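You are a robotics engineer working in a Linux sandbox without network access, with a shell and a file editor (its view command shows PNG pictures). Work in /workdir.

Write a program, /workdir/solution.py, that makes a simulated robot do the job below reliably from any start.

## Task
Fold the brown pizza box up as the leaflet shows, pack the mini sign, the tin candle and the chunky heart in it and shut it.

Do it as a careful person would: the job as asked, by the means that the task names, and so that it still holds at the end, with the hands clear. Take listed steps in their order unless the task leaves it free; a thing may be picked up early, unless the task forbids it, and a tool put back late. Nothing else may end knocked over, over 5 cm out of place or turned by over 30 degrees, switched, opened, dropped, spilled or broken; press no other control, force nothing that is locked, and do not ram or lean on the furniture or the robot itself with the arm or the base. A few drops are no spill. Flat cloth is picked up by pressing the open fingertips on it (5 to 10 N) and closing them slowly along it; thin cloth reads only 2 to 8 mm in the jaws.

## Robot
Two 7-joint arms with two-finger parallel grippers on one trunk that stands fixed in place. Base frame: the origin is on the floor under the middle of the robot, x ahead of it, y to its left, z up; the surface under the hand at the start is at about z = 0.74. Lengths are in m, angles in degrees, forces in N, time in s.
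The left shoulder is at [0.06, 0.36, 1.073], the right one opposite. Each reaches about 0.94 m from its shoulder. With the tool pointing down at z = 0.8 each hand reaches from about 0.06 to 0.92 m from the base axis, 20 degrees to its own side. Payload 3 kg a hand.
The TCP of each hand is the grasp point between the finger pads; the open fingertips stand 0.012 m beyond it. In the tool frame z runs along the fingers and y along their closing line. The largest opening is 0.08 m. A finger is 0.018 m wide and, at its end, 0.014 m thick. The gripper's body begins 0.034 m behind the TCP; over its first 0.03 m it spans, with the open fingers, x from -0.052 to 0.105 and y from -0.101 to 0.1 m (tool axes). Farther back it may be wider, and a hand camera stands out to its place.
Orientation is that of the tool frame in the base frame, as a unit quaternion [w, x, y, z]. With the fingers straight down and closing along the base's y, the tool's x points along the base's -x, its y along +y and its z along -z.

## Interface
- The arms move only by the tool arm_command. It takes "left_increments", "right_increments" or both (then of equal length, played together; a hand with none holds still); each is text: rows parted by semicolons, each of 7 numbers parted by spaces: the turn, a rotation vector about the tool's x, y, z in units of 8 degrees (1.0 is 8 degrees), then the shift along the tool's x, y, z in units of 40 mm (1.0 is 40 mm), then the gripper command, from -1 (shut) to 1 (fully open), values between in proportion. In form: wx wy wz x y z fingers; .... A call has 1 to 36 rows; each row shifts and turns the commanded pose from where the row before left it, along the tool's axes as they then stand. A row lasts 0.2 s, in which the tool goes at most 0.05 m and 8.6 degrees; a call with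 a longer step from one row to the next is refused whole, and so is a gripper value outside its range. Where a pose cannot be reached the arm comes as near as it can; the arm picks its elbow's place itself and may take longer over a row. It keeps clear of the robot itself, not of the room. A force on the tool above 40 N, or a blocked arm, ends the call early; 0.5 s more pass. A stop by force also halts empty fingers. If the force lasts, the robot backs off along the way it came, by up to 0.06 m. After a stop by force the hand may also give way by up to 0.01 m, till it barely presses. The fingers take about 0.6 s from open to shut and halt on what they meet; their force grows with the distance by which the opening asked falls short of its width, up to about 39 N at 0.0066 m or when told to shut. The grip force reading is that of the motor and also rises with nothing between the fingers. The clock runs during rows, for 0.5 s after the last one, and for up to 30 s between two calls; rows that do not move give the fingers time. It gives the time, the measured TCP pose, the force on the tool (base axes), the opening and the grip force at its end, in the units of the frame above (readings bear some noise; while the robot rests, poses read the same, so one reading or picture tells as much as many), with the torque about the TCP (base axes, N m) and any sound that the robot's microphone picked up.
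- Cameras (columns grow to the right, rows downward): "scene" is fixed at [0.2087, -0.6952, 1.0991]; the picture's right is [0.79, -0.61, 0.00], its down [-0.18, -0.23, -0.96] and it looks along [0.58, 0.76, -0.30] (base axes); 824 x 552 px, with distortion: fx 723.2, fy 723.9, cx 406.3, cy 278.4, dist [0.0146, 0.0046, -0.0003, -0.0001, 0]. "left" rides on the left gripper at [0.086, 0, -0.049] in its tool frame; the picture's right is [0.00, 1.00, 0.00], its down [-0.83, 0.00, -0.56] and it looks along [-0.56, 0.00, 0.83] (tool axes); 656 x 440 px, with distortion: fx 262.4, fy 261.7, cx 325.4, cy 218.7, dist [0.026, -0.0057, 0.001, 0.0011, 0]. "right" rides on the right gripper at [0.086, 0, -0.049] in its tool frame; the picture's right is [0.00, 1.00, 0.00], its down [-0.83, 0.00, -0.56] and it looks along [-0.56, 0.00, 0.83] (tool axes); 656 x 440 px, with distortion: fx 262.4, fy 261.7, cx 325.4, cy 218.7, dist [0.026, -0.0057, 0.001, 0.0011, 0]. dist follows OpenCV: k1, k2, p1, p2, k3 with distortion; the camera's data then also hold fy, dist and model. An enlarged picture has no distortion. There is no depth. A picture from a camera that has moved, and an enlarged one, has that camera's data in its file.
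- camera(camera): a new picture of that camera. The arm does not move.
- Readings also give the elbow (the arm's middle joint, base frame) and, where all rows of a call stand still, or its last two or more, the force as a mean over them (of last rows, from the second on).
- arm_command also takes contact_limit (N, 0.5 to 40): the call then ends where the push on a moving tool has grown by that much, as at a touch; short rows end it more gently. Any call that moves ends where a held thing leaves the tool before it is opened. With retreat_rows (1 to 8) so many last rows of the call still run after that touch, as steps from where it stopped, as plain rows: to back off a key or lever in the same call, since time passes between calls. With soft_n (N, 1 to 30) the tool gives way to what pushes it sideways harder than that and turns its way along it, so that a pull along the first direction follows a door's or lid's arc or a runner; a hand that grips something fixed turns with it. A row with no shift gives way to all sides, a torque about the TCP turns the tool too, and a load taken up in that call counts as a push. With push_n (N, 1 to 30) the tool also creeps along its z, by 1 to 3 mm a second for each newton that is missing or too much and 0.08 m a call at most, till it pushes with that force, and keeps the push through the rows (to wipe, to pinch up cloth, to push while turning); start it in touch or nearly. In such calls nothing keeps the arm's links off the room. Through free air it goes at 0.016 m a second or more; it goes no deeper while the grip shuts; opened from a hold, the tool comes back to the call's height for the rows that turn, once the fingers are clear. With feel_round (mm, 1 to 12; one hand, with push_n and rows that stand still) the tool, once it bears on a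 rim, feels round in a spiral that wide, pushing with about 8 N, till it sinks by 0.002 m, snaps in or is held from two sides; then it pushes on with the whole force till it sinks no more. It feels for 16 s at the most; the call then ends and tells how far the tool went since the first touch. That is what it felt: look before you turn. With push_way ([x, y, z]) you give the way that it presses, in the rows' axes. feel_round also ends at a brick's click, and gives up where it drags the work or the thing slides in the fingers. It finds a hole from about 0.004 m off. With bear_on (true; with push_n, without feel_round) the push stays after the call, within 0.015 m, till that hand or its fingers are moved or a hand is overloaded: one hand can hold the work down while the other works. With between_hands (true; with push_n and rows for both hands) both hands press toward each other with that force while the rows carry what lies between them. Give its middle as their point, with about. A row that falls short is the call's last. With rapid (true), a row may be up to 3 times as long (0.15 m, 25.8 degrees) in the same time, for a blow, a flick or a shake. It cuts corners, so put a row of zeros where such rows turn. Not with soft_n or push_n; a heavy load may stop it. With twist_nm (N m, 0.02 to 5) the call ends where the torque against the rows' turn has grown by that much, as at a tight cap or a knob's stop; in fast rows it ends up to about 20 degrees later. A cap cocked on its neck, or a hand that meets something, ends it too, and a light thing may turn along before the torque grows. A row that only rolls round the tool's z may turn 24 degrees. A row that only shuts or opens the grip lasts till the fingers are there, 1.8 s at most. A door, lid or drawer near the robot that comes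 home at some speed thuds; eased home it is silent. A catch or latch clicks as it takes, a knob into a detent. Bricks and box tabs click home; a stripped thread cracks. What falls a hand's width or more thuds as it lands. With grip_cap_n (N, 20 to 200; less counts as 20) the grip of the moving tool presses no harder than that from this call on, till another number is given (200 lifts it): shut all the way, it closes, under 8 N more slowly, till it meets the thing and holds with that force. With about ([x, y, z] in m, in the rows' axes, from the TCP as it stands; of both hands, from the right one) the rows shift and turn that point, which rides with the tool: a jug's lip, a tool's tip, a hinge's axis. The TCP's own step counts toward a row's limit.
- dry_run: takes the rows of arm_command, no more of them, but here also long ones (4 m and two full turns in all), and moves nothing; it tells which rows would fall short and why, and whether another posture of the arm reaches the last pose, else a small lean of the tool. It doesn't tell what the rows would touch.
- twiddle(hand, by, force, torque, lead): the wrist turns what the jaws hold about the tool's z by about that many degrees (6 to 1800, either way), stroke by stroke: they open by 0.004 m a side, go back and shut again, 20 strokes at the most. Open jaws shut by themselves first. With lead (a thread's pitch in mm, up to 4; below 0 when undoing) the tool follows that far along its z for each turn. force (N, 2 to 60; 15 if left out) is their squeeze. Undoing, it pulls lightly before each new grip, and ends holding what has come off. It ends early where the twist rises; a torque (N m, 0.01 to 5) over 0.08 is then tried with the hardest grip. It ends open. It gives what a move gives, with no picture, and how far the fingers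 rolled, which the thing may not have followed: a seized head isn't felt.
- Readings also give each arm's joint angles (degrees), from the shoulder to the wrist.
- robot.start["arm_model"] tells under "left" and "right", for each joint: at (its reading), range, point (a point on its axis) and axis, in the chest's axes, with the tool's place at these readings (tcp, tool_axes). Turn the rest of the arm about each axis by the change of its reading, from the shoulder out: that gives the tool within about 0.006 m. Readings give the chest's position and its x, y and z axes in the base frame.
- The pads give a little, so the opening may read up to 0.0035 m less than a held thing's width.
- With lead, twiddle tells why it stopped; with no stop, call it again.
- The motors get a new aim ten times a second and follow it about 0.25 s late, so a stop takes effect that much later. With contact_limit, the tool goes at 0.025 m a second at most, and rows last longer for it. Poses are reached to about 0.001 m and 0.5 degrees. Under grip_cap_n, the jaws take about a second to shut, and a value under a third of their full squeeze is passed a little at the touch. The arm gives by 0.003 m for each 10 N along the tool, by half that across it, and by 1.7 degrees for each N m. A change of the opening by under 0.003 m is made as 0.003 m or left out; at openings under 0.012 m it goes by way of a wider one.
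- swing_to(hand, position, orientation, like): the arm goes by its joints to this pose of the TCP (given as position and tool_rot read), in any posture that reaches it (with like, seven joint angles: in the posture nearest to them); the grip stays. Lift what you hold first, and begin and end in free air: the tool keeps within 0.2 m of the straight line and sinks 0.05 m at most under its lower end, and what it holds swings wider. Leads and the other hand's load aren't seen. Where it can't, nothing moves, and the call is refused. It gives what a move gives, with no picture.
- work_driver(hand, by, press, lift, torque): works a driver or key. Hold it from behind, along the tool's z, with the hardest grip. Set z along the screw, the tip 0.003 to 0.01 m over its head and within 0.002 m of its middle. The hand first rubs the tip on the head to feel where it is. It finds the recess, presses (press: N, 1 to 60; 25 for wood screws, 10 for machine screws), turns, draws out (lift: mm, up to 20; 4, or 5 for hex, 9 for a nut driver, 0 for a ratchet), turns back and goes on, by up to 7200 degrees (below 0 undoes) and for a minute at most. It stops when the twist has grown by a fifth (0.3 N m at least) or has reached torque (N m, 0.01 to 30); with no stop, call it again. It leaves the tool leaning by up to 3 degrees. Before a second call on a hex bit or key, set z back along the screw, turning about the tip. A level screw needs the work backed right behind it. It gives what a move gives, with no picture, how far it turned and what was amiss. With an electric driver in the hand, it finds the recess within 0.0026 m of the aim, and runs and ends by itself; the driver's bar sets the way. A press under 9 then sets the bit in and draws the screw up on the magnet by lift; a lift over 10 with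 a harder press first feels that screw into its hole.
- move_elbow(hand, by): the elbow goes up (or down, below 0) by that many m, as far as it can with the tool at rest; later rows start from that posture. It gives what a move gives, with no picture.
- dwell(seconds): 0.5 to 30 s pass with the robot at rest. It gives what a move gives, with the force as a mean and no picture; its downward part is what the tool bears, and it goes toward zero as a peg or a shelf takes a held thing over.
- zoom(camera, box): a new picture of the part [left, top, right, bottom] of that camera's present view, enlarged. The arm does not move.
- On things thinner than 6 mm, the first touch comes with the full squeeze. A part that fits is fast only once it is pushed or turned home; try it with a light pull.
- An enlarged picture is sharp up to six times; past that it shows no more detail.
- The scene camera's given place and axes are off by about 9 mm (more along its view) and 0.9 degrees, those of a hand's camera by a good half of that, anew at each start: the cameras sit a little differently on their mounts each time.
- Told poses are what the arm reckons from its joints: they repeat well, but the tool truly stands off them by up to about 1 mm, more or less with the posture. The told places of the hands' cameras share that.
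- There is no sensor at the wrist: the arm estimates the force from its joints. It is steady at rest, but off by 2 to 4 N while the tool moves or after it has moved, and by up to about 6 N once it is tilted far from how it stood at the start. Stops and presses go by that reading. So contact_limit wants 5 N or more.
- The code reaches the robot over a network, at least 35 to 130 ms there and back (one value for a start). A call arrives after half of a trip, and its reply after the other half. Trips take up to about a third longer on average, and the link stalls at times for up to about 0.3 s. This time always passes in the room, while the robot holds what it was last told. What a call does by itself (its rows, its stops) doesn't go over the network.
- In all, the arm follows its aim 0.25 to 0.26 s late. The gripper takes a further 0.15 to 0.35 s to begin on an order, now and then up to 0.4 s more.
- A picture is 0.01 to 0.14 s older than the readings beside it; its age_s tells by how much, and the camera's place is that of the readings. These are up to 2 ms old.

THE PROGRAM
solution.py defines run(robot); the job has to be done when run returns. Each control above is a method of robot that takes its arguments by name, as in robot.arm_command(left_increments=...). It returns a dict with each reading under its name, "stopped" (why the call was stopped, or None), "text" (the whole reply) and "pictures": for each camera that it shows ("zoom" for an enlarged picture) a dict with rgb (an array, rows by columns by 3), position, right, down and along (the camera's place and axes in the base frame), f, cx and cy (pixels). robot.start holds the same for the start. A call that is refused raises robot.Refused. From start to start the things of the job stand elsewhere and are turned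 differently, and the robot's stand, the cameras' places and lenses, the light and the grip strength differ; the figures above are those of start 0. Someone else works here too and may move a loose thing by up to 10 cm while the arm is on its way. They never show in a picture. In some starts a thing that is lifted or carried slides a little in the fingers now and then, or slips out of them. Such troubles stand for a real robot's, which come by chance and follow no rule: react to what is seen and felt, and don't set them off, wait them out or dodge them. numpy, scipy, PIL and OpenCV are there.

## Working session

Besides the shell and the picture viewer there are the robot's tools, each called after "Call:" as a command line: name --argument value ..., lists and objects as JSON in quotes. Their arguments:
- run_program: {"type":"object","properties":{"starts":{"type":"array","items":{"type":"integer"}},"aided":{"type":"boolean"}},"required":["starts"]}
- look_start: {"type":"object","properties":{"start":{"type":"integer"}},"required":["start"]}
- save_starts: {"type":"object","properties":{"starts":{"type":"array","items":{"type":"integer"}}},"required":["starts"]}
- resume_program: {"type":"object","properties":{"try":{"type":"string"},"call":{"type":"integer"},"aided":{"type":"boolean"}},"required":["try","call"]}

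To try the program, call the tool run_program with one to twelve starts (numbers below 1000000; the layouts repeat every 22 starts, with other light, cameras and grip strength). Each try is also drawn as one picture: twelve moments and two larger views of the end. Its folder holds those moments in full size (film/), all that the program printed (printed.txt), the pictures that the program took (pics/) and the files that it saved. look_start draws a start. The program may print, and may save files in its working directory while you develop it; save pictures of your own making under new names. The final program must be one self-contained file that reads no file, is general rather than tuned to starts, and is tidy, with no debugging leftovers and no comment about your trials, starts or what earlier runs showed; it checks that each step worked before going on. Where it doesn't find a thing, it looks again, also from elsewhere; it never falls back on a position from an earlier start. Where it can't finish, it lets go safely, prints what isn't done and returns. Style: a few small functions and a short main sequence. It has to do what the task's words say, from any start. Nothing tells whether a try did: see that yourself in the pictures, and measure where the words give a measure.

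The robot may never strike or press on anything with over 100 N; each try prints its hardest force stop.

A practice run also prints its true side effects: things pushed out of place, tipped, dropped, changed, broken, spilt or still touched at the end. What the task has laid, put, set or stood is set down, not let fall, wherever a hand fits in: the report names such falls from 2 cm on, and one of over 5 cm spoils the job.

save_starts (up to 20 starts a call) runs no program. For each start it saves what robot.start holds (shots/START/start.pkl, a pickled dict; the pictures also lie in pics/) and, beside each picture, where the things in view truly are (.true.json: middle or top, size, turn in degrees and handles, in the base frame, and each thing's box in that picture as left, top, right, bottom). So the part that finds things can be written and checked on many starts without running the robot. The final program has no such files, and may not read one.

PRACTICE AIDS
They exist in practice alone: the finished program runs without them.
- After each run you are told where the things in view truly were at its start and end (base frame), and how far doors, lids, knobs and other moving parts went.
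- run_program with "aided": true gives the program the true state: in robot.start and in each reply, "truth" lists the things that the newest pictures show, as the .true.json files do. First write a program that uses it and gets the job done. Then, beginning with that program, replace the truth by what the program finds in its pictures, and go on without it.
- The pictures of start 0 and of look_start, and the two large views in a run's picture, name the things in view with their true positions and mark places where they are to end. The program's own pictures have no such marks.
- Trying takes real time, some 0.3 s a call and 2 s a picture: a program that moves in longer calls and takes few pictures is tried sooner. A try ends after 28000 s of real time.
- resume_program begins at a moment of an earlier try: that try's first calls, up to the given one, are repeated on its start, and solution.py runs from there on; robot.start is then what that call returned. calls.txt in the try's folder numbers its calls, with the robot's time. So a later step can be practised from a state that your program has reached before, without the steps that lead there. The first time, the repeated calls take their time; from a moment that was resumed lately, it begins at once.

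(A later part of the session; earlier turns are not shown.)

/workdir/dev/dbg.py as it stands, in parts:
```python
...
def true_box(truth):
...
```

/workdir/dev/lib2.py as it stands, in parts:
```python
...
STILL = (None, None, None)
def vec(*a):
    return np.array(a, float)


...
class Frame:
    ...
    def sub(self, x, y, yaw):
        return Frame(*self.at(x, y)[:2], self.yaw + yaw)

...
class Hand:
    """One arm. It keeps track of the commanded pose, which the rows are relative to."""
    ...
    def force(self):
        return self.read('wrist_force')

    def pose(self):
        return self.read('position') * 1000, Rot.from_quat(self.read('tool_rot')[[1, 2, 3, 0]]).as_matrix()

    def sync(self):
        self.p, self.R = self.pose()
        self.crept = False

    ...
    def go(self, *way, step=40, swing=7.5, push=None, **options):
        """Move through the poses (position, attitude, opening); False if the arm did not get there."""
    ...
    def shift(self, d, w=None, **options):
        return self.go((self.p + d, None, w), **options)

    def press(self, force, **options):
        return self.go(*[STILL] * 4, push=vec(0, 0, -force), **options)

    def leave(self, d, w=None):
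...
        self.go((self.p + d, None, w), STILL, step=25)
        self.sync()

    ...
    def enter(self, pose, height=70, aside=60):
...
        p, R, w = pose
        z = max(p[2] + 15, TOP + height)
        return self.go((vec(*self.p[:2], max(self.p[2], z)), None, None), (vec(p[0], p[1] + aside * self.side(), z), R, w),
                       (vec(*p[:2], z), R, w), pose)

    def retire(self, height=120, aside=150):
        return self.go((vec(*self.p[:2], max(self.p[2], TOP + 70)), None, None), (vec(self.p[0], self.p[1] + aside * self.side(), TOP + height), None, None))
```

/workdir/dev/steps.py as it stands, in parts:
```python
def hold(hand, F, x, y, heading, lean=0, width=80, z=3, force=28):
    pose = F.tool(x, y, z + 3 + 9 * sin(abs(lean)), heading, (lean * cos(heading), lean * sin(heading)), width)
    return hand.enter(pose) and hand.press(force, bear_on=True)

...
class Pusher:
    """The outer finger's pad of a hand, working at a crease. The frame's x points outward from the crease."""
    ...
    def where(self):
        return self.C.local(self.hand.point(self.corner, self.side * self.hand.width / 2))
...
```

Call:
run_program --starts '[6]' --aided true

```text
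start 6: the program ran to its end; ended at 65 s after 43 calls; force stops 0; side effects: none; picture: runs/037_start6/film.png
truly, at the start (base frame, m): brown pizza box middle [0.574, 0.095, 0.741], turned -177.0 degrees; mini sign middle [0.618, -0.327, 0.751], turned -92.0 degrees; brown pizza box inside top [0.574, 0.094, 0.743], turned -177.0 degrees; tin candle middle [0.844, -0.317, 0.756], turned -105.0 degrees; chunky heart middle [0.659, 0.348, 0.75], turned 83.0 degrees; brown pizza box front wall middle [0.567, 0.211, 0.741], turned to -0.0 degrees (shut 90.0, open 0.0); brown pizza box wall top middle [0.566, 0.238, 0.741], turned to -0.0 degrees (shut 90.0, open 0.0); brown pizza box inner wall middle [0.564, 0.265, 0.741], turned to 0.0 degrees (shut 90.0, open 0.0); brown pizza box left front ear middle [0.678, 0.219, 0.741], turned to -0.0 degrees (shut 90.0, open 0.0); brown pizza box left side middle [0.684, 0.102, 0.741], turned to 0.0 degrees (shut 90.0, open 0.0); brown pizza box right front ear middle [0.457, 0.206, 0.741], turned to -0.0 degrees (shut 90.0, open 0.0); brown pizza box right lid wing middle [0.486, -0.139, 0.741], turned to 0.0 degrees (shut 90.0, open 0.0); brown pizza box right side middle [0.463, 0.089, 0.741], turned to -0.0 degrees (shut 90.0, open 0.0); brown pizza box lid flap middle [0.593, -0.236, 0.741], turned to 0.0 degrees (shut 90.0, open 0.0); brown pizza box lid middle [0.587, -0.131, 0.741], turned to 0.0 degrees (shut 90.0, open 0.0); brown pizza box back wall middle [0.58, -0.02, 0.741], turned to -0.0 degrees (shut 90.0, open 0.0)
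truly, at the end (base frame, m): brown pizza box middle [0.577, 0.097, 0.741], turned -176.0 degrees; mini sign middle [0.618, -0.327, 0.751], turned -92.0 degrees; brown pizza box inside top [0.577, 0.095, 0.743], turned -176.0 degrees; tin candle middle [0.844, -0.317, 0.756], turned -105.0 degrees; chunky heart middle [0.659, 0.348, 0.75], turned 83.0 degrees; brown pizza box right lid wing middle [0.494, -0.14, 0.742], turned to 0.0 degrees (shut 90.0, open 0.0); brown pizza box inner wall middle [0.563, 0.266, 0.742], turned to -0.0 degrees (shut 90.0, open 0.0); brown pizza box wall top middle [0.565, 0.239, 0.742], turned to -0.0 degrees (shut 90.0, open 0.0); brown pizza box front wall middle [0.567, 0.212, 0.742], turned to 0.0 degrees (shut 90.0, open 0.0); brown pizza box lid middle [0.594, -0.129, 0.741], turned to -0.0 degrees (shut 90.0, open 0.0); brown pizza box right back ear middle [0.475, -0.027, 0.742], turned to 0.1 degrees (shut 90.0, open 0.0); brown pizza box left front ear middle [0.678, 0.222, 0.742], turned to 0.0 degrees (shut 90.0, open 0.0); brown pizza box back wall middle [0.586, -0.019, 0.741], turned to 0.0 degrees (shut 90.0, open 0.0); brown pizza box lid flap middle [0.603, -0.235, 0.742], turned to 0.0 degrees (shut 90.0, open 0.0); brown pizza box right front ear middle [0.457, 0.205, 0.742], turned to 0.0 degrees (shut 90.0, open 0.0); brown pizza box left lid wing middle [0.695, -0.124, 0.742], turned to 0.0 degrees (shut 90.0, open 0.0)
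truly, parts that move: brown pizza box front wall turns from 90 (shut) to 0 (open) degrees: -0 at the start, -0 to -0 on the way, 0 at the end; brown pizza box wall top turns from 90 (shut) to 0 (open) degrees: -0 at the start, -0 to -0 on the way, -0 at the end; brown pizza box inner wall turns from 90 (shut) to 0 (open) degrees: 0 at the start, 0 to 0 on the way, -0 at the end; brown pizza box left front ear turns from 90 (shut) to 0 (open) degrees: -0 at the start, -0 to -0 on the way, 0 at the end; brown pizza box left side turns from 90 (shut) to 0 (open) degrees: 0 at the start, 0 to 1.3 on the way, 0.2 at the end; brown pizza box right front ear turns from 90 (shut) to 0 (open) degrees: -0 at the start, -0 to -0 on the way, 0 at the end; brown pizza box right lid wing turns from 90 (shut) to 0 (open) degrees: 0 at the start, 0 to 0 on the way, 0 at the end; brown pizza box right side turns from 90 (shut) to 0 (open) degrees: -0 at the start, -0.1 to 0.8 on the way, 0.8 at the end
  z 0.9 f0 [ 0.9 -0.5 -1.8] bite [47.4 71.9  2.7] [ 9.8  0.3 -2. ]
  lifted pad [39.1 70.3 21. ] F [ 1.3 -0.4 -2. ] |  | 573.8 96.6 3.7  
  rest |  | 573.8 96.6 3.7  
  45 pad [29.6 70.2 31.6] F [ 1.3 -0.1 -2.4] |  | 573.0 97.4 4.4  
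  top pad [-30.2  70.3  27.6] F [ 1.   0.1 -0.6] |  | 573.4 97.4 4.2  
far side |  | 573.0 97.3 4.4  
  z 0.5 f0 [ 1.8 -2.1 -0.3] bite [44.3 81.2  0.8] [9.4 1.4 2.2]
  lifted pad [36.2 80.4 20.3] F [ 1.7 -1.3 -1.1] |  | 576.4 96.8 4.7  
  rest |  | 576.6 96.8 4.7  
  45 pad [29.7 79.2 30.5] F [ 0.5 -1.3  0.2] | nS=1 | 576.6 96.6 4.5  
  top pad [-30.9  80.   27. ] F [ 0.2 -0.8  1. ] | nS=1 | 576.8 96.6 4.3  
near side |  | 576.7 96.7 4.7
```

```bash
cd /workdir; dev/mk <<'E'
def run(robot):
    L, R = Hand(robot, 'left'), Hand(robot, 'right'); B = true_box(robot.start['truth'])
    L.retire(150)
    hold(R, B, -30, -35, 225, 26)
    C=B.sub(86.6,0,0); first=True
    for lv,N,dn in ((15,11,4),(15,15,5),(7,11,4),(0,11,4),(0,11,0),(0,15,5)):
        P=Pusher(L,C,70,90,lv)
        L.enter(P.pose(54,4)) if first else L.go(P.pose(54,8),P.pose(54,4)); first=False
        L.press(4); z=P.where()[2]; L.sync()
        L.go(P.pose(49,z),step=4)
        L.go(*[STILL]*6,push=C.R@vec(-N,0,-dn))
        out=[f'lv{lv} N{N} dn{dn} z{z:.1f} bite {P.where()} F{L.force@C.R}']
        for k in range(3):
            L.shift(vec(0,0,3),step=1.5)
            T=robot.camera(camera='left')['truth']; a=[t['now'] for t in T if t['name'].endswith('left side')]; zb=[t['pivot'][2] for t in T if t['name'].endswith('left side')]
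            out.append(f'{a} {zb} {P.where()[[0,2]]} F{(L.force@C.R)[[0,2]]}')
        print('\n     '.join(out))
        L.shift(vec(0,0,-8)+C.R@vec(0,0,0),step=3); L.leave(C.R@vec(15,0,3))
E
```

```text
(no output)
```

Call:
run_program --starts '[6]' --aided true

```text
start 6: the program ran to its end; ended at 75 s after 75 calls; force stops 0; side effects: shipper is still touched; picture: runs/038_start6/film.png
truly, at the start (base frame, m): brown pizza box middle [0.574, 0.095, 0.741], turned -177.0 degrees; mini sign middle [0.618, -0.327, 0.751], turned -92.0 degrees; brown pizza box inside top [0.574, 0.094, 0.743], turned -177.0 degrees; tin candle middle [0.844, -0.317, 0.756], turned -105.0 degrees; chunky heart middle [0.659, 0.348, 0.75], turned 83.0 degrees; brown pizza box front wall middle [0.567, 0.211, 0.741], turned to -0.0 degrees (shut 90.0, open 0.0); brown pizza box wall top middle [0.566, 0.238, 0.741], turned to -0.0 degrees (shut 90.0, open 0.0); brown pizza box inner wall middle [0.564, 0.265, 0.741], turned to 0.0 degrees (shut 90.0, open 0.0); brown pizza box left front ear middle [0.678, 0.219, 0.741], turned to -0.0 degrees (shut 90.0, open 0.0); brown pizza box left side middle [0.684, 0.102, 0.741], turned to 0.0 degrees (shut 90.0, open 0.0); brown pizza box right front ear middle [0.457, 0.206, 0.741], turned to -0.0 degrees (shut 90.0, open 0.0); brown pizza box right lid wing middle [0.486, -0.139, 0.741], turned to 0.0 degrees (shut 90.0, open 0.0); brown pizza box right side middle [0.463, 0.089, 0.741], turned to -0.0 degrees (shut 90.0, open 0.0); brown pizza box lid flap middle [0.593, -0.236, 0.741], turned to 0.0 degrees (shut 90.0, open 0.0); brown pizza box lid middle [0.587, -0.131, 0.741], turned to 0.0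 degrees (shut 90.0, open 0.0); brown pizza box back wall middle [0.58, -0.02, 0.741], turned to -0.0 degrees (shut 90.0, open 0.0)
truly, at the end (base frame, m): brown pizza box middle [0.571, 0.099, 0.741], turned -175.0 degrees; mini sign middle [0.618, -0.327, 0.751], turned -92.0 degrees; brown pizza box inside top [0.572, 0.097, 0.743], turned -175.0 degrees; tin candle middle [0.844, -0.317, 0.756], turned -105.0 degrees; chunky heart middle [0.659, 0.348, 0.75], turned 83.0 degrees; brown pizza box left front ear middle [0.671, 0.225, 0.742], turned to 0.1 degrees (shut 90.0, open 0.0); brown pizza box left side middle [0.682, 0.109, 0.742], turned to 0.2 degrees (shut 90.0, open 0.0); brown pizza box back wall middle [0.582, -0.016, 0.742], turned to 0.2 degrees (shut 90.0, open 0.0); brown pizza box right side middle [0.461, 0.089, 0.742], turned to 0.1 degrees (shut 90.0, open 0.0); brown pizza box right back ear middle [0.471, -0.026, 0.742], turned to 0.1 degrees (shut 90.0, open 0.0); brown pizza box front wall middle [0.561, 0.214, 0.742], turned to 0.0 degrees (shut 90.0, open 0.0); brown pizza box wall top middle [0.559, 0.241, 0.742], turned to -0.0 degrees (shut 90.0, open 0.0); brown pizza box inner wall middle [0.557, 0.268, 0.742], turned to -0.0 degrees (shut 90.0, open 0.0); brown pizza box left back ear middle [0.692, -0.006, 0.742], turned to 0.2 degrees (shut 90.0, open 0.0); brown pizza box right front ear middle [0.451, 0.206, 0.742], turned to -0.0 degrees (shut 90.0, open 0.0); brown pizza box lid middle [0.591, -0.127, 0.742], turned to -0.2 degrees (shut 90.0, open 0.0)
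truly, parts that move: brown pizza box front wall turns from 90 (shut) to 0 (open) degrees: -0 at the start, -0 to -0 on the way, 0 at the end; brown pizza box wall top turns from 90 (shut) to 0 (open) degrees: -0 at the start, -0 to -0 on the way, -0 at the end; brown pizza box inner wall turns from 90 (shut) to 0 (open) degrees: 0 at the start, 0 to 0 on the way, -0 at the end; brown pizza box left front ear turns from 90 (shut) to 0 (open) degrees: -0 at the start, -0 to 0.1 on the way, 0.1 at the end; brown pizza box left side turns from 90 (shut) to 0 (open) degrees: 0 at the start, -0.1 to 8.3 on the way, 0.2 at the end; brown pizza box right front ear turns from 90 (shut) to 0 (open) degrees: -0 at the start, -0 to -0 on the way, -0 at the end; brown pizza box right lid wing turns from 90 (shut) to 0 (open) degrees: 0 at the start, 0 to 0 on the way, 0 at the end; brown pizza box right side turns from 90 (shut) to 0 (open) degrees: -0 at the start, -0 to 0.1 on the way, 0.1 at the end
lv15 N11 dn4 z1.1 bite [48.4 70.   1.2] F[11.2 -2.7  2.6]
     [0.8] [0.741] [47.6  1.7] F[12.8 -2.8]
     [3.5] [0.741] [47.2  4.3] F[10.6 -4.1]
     [6.1] [0.741] [47.1  6.4] F[11.3 -4.4]
lv15 N15 dn5 z1.2 bite [47.1 71.2  1.1] F[15.4 -0.6  1.9]
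     [0.3] [0.741] [45.9  1.4] F[14.6 -2.2]
     [2.8] [0.741] [45.9  3.5] F[14.1 -3.4]
     [6.3] [0.741] [45.6  6.4] F[14.1 -4.4]
lv7 N11 dn4 z1.3 bite [46.7 69.8  1.3] F[8.6 0.4 4.6]
     [0.1] [0.741] [46.4  1.4] F[11.1  0.9]
     [1.9] [0.741] [46.1  3.9] F[ 9.5 -1.6]
     [0.5] [0.741] [42.3  5.7] F[ 1.7 -1.7]
lv0 N11 dn4 z1.1 bite [46.3 70.9  1.2] F[10.4 -1.2  4.4]
     [0.6] [0.741] [45.9  1.9] F[11.7 -1.2]
     [2.3] [0.741] [45.9  3.2] F[ 9.8 -1.8]
     [6.1] [0.741] [45.6  6.2] F[10.5 -2.8]
lv0 N11 dn0 z1.6 bite [46.  70.4  1.6] F[10.1 -0.6  0.7]
     [2.0] [0.741] [45.6  3. ] F[10.8 -2.6]
     [5.4] [0.741] [45.4  6. ] F[11.1 -3.7]
     [8.3] [0.741] [44.8  8.2] F[11.2 -4. ]
lv0 N15 dn5 z1.3 bite [45.4 70.   1.1] F[15.4 -1.5  1.9]
     [0.5] [0.741] [44.5  1.4] F[16.6 -2.3]
     [2.8] [0.741] [43.8  3.5] F[16.1 -3.2]
     [5.9] [0.741] [43.4  6.1] F[14.8 -3.7]
```

```bash
cd /workdir; cat dev/lib2.py; echo ------; cat dev/dbg.py; echo ------; cat dev/steps.py; echo -----; cat dev/mk
```

```text
import cv2
import numpy as np
from scipy.spatial.transform import Rotation as Rot

TOP = 740.0
DOWN = np.diag([-1.0, 1.0, -1.0])
STILL = (None, None, None)


def vec(*a):
    return np.array(a, float)


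def sin(a):
    return np.sin(np.radians(a))


def cos(a):
    return np.cos(np.radians(a))


def turn(x, y, z):
    return Rot.from_rotvec(np.radians([x, y, z])).as_matrix()


def attitude(heading, lean_x=0, lean_y=0):
    """Tool pointing down, its camera toward `heading`, its wrist leaning toward +x and +y."""
    return turn(-lean_y, lean_x, 0) @ turn(0, 0, heading - 180) @ DOWN


class Frame:
    """A level frame on the table."""

    def __init__(self, x, y, yaw):
        self.o, self.yaw, self.R = vec(x, y, TOP), yaw, turn(0, 0, yaw)

    def at(self, x, y, z=0):
        return self.o + self.R @ vec(x, y, z)

    def local(self, p):
        return (p - self.o) @ self.R

    def sub(self, x, y, yaw):
        return Frame(*self.at(x, y)[:2], self.yaw + yaw)

    def tool(self, x, y, z, heading, lean=(0, 0), width=80, point=(0, 0, 12)):
        """The hand's pose that puts `point` of the tool at x, y, z."""
        R = self.R @ attitude(heading, *lean)
        return self.at(x, y, z) - R @ vec(*point), R, width


class Hand:
    """One arm. It keeps track of the commanded pose, which the rows are relative to."""

    def __init__(self, robot, name):
        self.robot, self.name, self.last = robot, name, robot.start
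        self.w = self.width
        self.sync()

    def read(self, key):
        return np.array(self.last[self.name + '_' + key])

    @property
    def width(self):
        return float(self.read('width')) * 1000

    @property
    def force(self):
        return self.read('wrist_force')

    def pose(self):
        return self.read('position') * 1000, Rot.from_quat(self.read('tool_rot')[[1, 2, 3, 0]]).as_matrix()

    def sync(self):
        self.p, self.R = self.pose()
        self.crept = False

    def point(self, x=0, y=0, z=12):
        p, R = self.pose()
        return p + R @ vec(x, y, z)

    def angles(self, R):
        """Heading (within the wrist's range) and lean of an attitude."""
        up = -R[:, 2]
        lean = np.degrees(up[:2] / np.sinc(np.arccos(np.clip(up[2], -1, 1)) / np.pi))
        x = turn(lean[1], -lean[0], 0) @ R[:, 0]
        low = -70 if self.name == 'left' else 70
        return vec((np.degrees(np.arctan2(x[1], x[0])) - low) % 360 + low, *lean)

    def rows(self, way, step, swing):
        rows = []
        for p, R, w in way:
            p0, a0 = self.p, self.angles(self.R)
            p, a = (p0 if p is None else p), (a0 if R is None else self.angles(R))
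            self.w = self.w if w is None else w
            n = max(1, int(np.ceil(max(np.linalg.norm(p - p0) / step, np.linalg.norm(a - a0) / swing) - 1e-6)))
            for t in np.arange(1, n + 1) / n:
                q, S = p0 + t * (p - p0), attitude(*(a0 + t * (a - a0)))
                spin = np.degrees(Rot.from_matrix(self.R.T @ S).as_rotvec())
                rows.append([*spin / 8, *(q - self.p) @ self.R / 40, np.clip(self.w / 40 - 1, -1, 1)])
                self.p, self.R = q, S
        return rows

    def go(self, *way, step=40, swing=7.5, push=None, **options):
        """Move through the poses (position, attitude, opening); False if the arm did not get there."""
        if push is not None:
            self.crept = True
            options.update(push_n=float(np.linalg.norm(push)), push_way=list(push @ self.R / np.linalg.norm(push)))
        rows = self.rows(way, step, swing)
        for i in range(0, len(rows), 36):
            text = ';'.join(' '.join('%.5f' % v for v in row) for row in rows[i:i + 36])
            self.last = self.robot.arm_command(**{self.name + '_increments': text}, **options)
            if self.last['stopped']:
                print('   STOP', self.name, self.last['stopped'][:110])
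                self.sync()
                return False
        if not self.crept and np.linalg.norm(self.pose()[0] - self.p) > 6 + np.linalg.norm(self.force):
            print('   SHORT', self.name, self.pose()[0] - self.p)
            self.sync()
            return False
        return True

    def shift(self, d, w=None, **options):
        return self.go((self.p + d, None, w), **options)

    def press(self, force, **options):
        return self.go(*[STILL] * 4, push=vec(0, 0, -force), **options)

    def leave(self, d, w=None):
        """Go clear of what the hand bears on."""
        self.go((self.p + d, None, w), STILL, step=25)
        self.sync()

    def side(self):
        return 1 if self.name == 'left' else -1

    def enter(self, pose, height=70, aside=60):
        """Come to the pose from above and from the hand's own side."""
        p, R, w = pose
        z = max(p[2] + 15, TOP + height)
        return self.go((vec(*self.p[:2], max(self.p[2], z)), None, None), (vec(p[0], p[1] + aside * self.side(), z), R, w),
                       (vec(*p[:2], z), R, w), pose)

    def retire(self, height=120, aside=150):
        return self.go((vec(*self.p[:2], max(self.p[2], TOP + 70)), None, None), (vec(self.p[0], self.p[1] + aside * self.side(), TOP + height), None, None))
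------
np.set_printoptions(precision=1, suppress=True, linewidth=170)
def true_box(truth):
    T = {t['name'][16:]: t for t in truth if t['name'].startswith('brown')}
    A, B = [], []
    def add(a, b): A.append(a); B.append(vec(*b[:2]) * 1000)
    if '' in T: add((0, 0), T['']['centre'])
    for n, a in (('right side', (-86.6, 0)), ('left side', (86.6, 0)), ('front wall', (0, 91.5)), ('back wall', (0, -91.5))):
        if n in T: add(a, T[n]['pivot'])
    if len(A) < 2: return None
    A, B = np.array(A), np.array(B); a, b = A - A.mean(0), B - B.mean(0)
    yaw = np.degrees(np.arctan2((a[:, 0] * b[:, 1] - a[:, 1] * b[:, 0]).sum(), (a * b).sum()))
    return Frame(*(B.mean(0) - turn(0, 0, yaw)[:2, :2] @ A.mean(0)), yaw)
SHORT = {'left side':'fS','right side':'nS','left front ear':'fFE','right front ear':'nFE','left back ear':'fBE','right back ear':'nBE','front wall':'FW','wall top':'WT','inner wall':'IW','back wall':'BW','lid':'LID','left lid wing':'fW','right lid wing':'nW','lid flap':'FLAP'}
def peek(robot, tag, hand=None, cams=('scene',), B=None):
    T = sum((robot.camera(camera=c)['truth'] for c in cams), [])
    A = {SHORT[t['name'][16:]]: t['now'] for t in T if 'now' in t}
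    N = true_box(T); b = [t for t in T if t['name'] == 'brown pizza box']
    print(tag, '|', ' '.join('%s=%.0f' % (k, A[k]) for k in SHORT.values() if abs(A.get(k, 0)) > 0.6), '|', N and '%.1f %.1f %.1f' % (*N.o[:2], N.yaw), b and b[0]['tilt'] or '',
          '' if hand is None else '| tip %s F %s w %.1f' % ((B or N).local(hand.point()), hand.force @ (B or N).R, hand.width))
    return N, A
------
def hold(hand, F, x, y, heading, lean=0, width=80, z=3, force=28):
    pose = F.tool(x, y, z + 3 + 9 * sin(abs(lean)), heading, (lean * cos(heading), lean * sin(heading)), width)
    return hand.enter(pose) and hand.press(force, bear_on=True)

def on_face(r, angle):
    return vec(r * cos(angle) + 1.5 * sin(angle), 1.5 + r * sin(angle) - 1.5 * cos(angle))

class Pusher:
    """The outer finger's pad of a hand, working at a crease. The frame's x points outward from the crease."""
    def __init__(self, hand, crease, v, heading, lean):
        self.hand, self.C, self.v = hand, crease, v
        self.A = attitude(heading, lean * cos(heading), lean * sin(heading))
        self.corner, self.side = 9 * np.sign(lean), np.sign(self.A[0, 1])
    def pose(self, u, z, lean=3, width=80):
        R = self.C.R @ turn(0, lean, 0) @ self.A
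        return self.C.at(u, self.v, z) - R @ vec(self.corner, self.side * width / 2, 12), R, width
    def where(self):
        return self.C.local(self.hand.point(self.corner, self.side * self.hand.width / 2))
    def rep(self, tag):
        peek(self.hand.robot, '  %s pad %s F %s' % (tag, self.where(), self.hand.force @ self.C.R))

def lift_edge(P, length, N=11, rise=20):
    hand, C = P.hand, P.C
    hand.enter(P.pose(length - 12, 6))
    hand.press(5)
    z = P.where()[2] - 2.6
    hand.leave(vec(0, 0, 8))
    hand.go(P.pose(length + 5, z + 7), P.pose(length + 5, z), P.pose(length + 1, z), step=8)
    f0 = hand.force @ C.R
    hand.go(*[STILL] * 6, push=C.R @ vec(-N, 0, 0))
    print('  z %.1f' % z, 'f0', f0, 'bite', P.where(), hand.force @ C.R)
    a = np.degrees(np.arcsin(rise / length))
    p = hand.p
    hand.go(*[(p + C.R @ vec(length * (cos(t) - 1), 0, length * sin(t)), None, None) for t in np.linspace(0, a, 6)[1:]])
    P.rep('lifted')
    hand.leave(C.R @ vec(22, 0, 0))
    return z

def fold_over(P, length, z0, top, lean_top=22, width_top=45):
    hand = P.hand
    def at(a):
        lean, width = np.interp(a, (40, 135), (3, lean_top)), np.interp(a, (45, 100), (80, width_top))
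        lap = np.interp(a, (45, 75), (4, 8))
        u, z = on_face(length, a) - lap * vec(sin(lean), cos(lean)) if a < 90 - lean else on_face(length - lap, a)
        return P.pose(u - np.interp(a, (60, 110), (5, 0)), max(z, z0), lean, width)
    hand.go(P.pose(length + 8, z0), P.pose(length, z0), step=8)
    hand.go(*[at(a) for a in np.arange(5, 50, 5)]); P.rep('45')
    hand.go(*[at(a) for a in np.linspace(50, top, 12)], STILL); P.rep('top')
    hand.go(*[at(a) for a in np.linspace(top, 100, 4)], P.pose(25, 50, 12, width_top), P.pose(25, 70, 12, width_top))

def fold_up(pusher, crease, v, heading, lean, length, top):
    P = Pusher(pusher, crease, v, heading, lean)
    z = lift_edge(P, length); peek(pusher.robot, '  rest')
    fold_over(P, length, z, top)
    pusher.retire()

def release(hand):
    hand.leave(vec(0, 0, 70)); hand.retire()

def sides(robot, L, R, B):
    L.retire(150)
    hold(R, B, -30, -30, 235, 20)
    fold_up(L, B.sub(86.6, 0, 0), 70, 90, 15, 48, 142)
    release(R); B, A = peek(robot, 'far side')
    hold(L, B, 20, 55, 90)
    fold_up(R, B.sub(-86.6, 0, 180), 80, 90, 20, 48, 142)
    release(L); B, A = peek(robot, 'near side')
    return B
-----
cat /workdir/dev/lib2.py /workdir/dev/dbg.py /workdir/dev/steps.py - > /workdir/solution.py
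```

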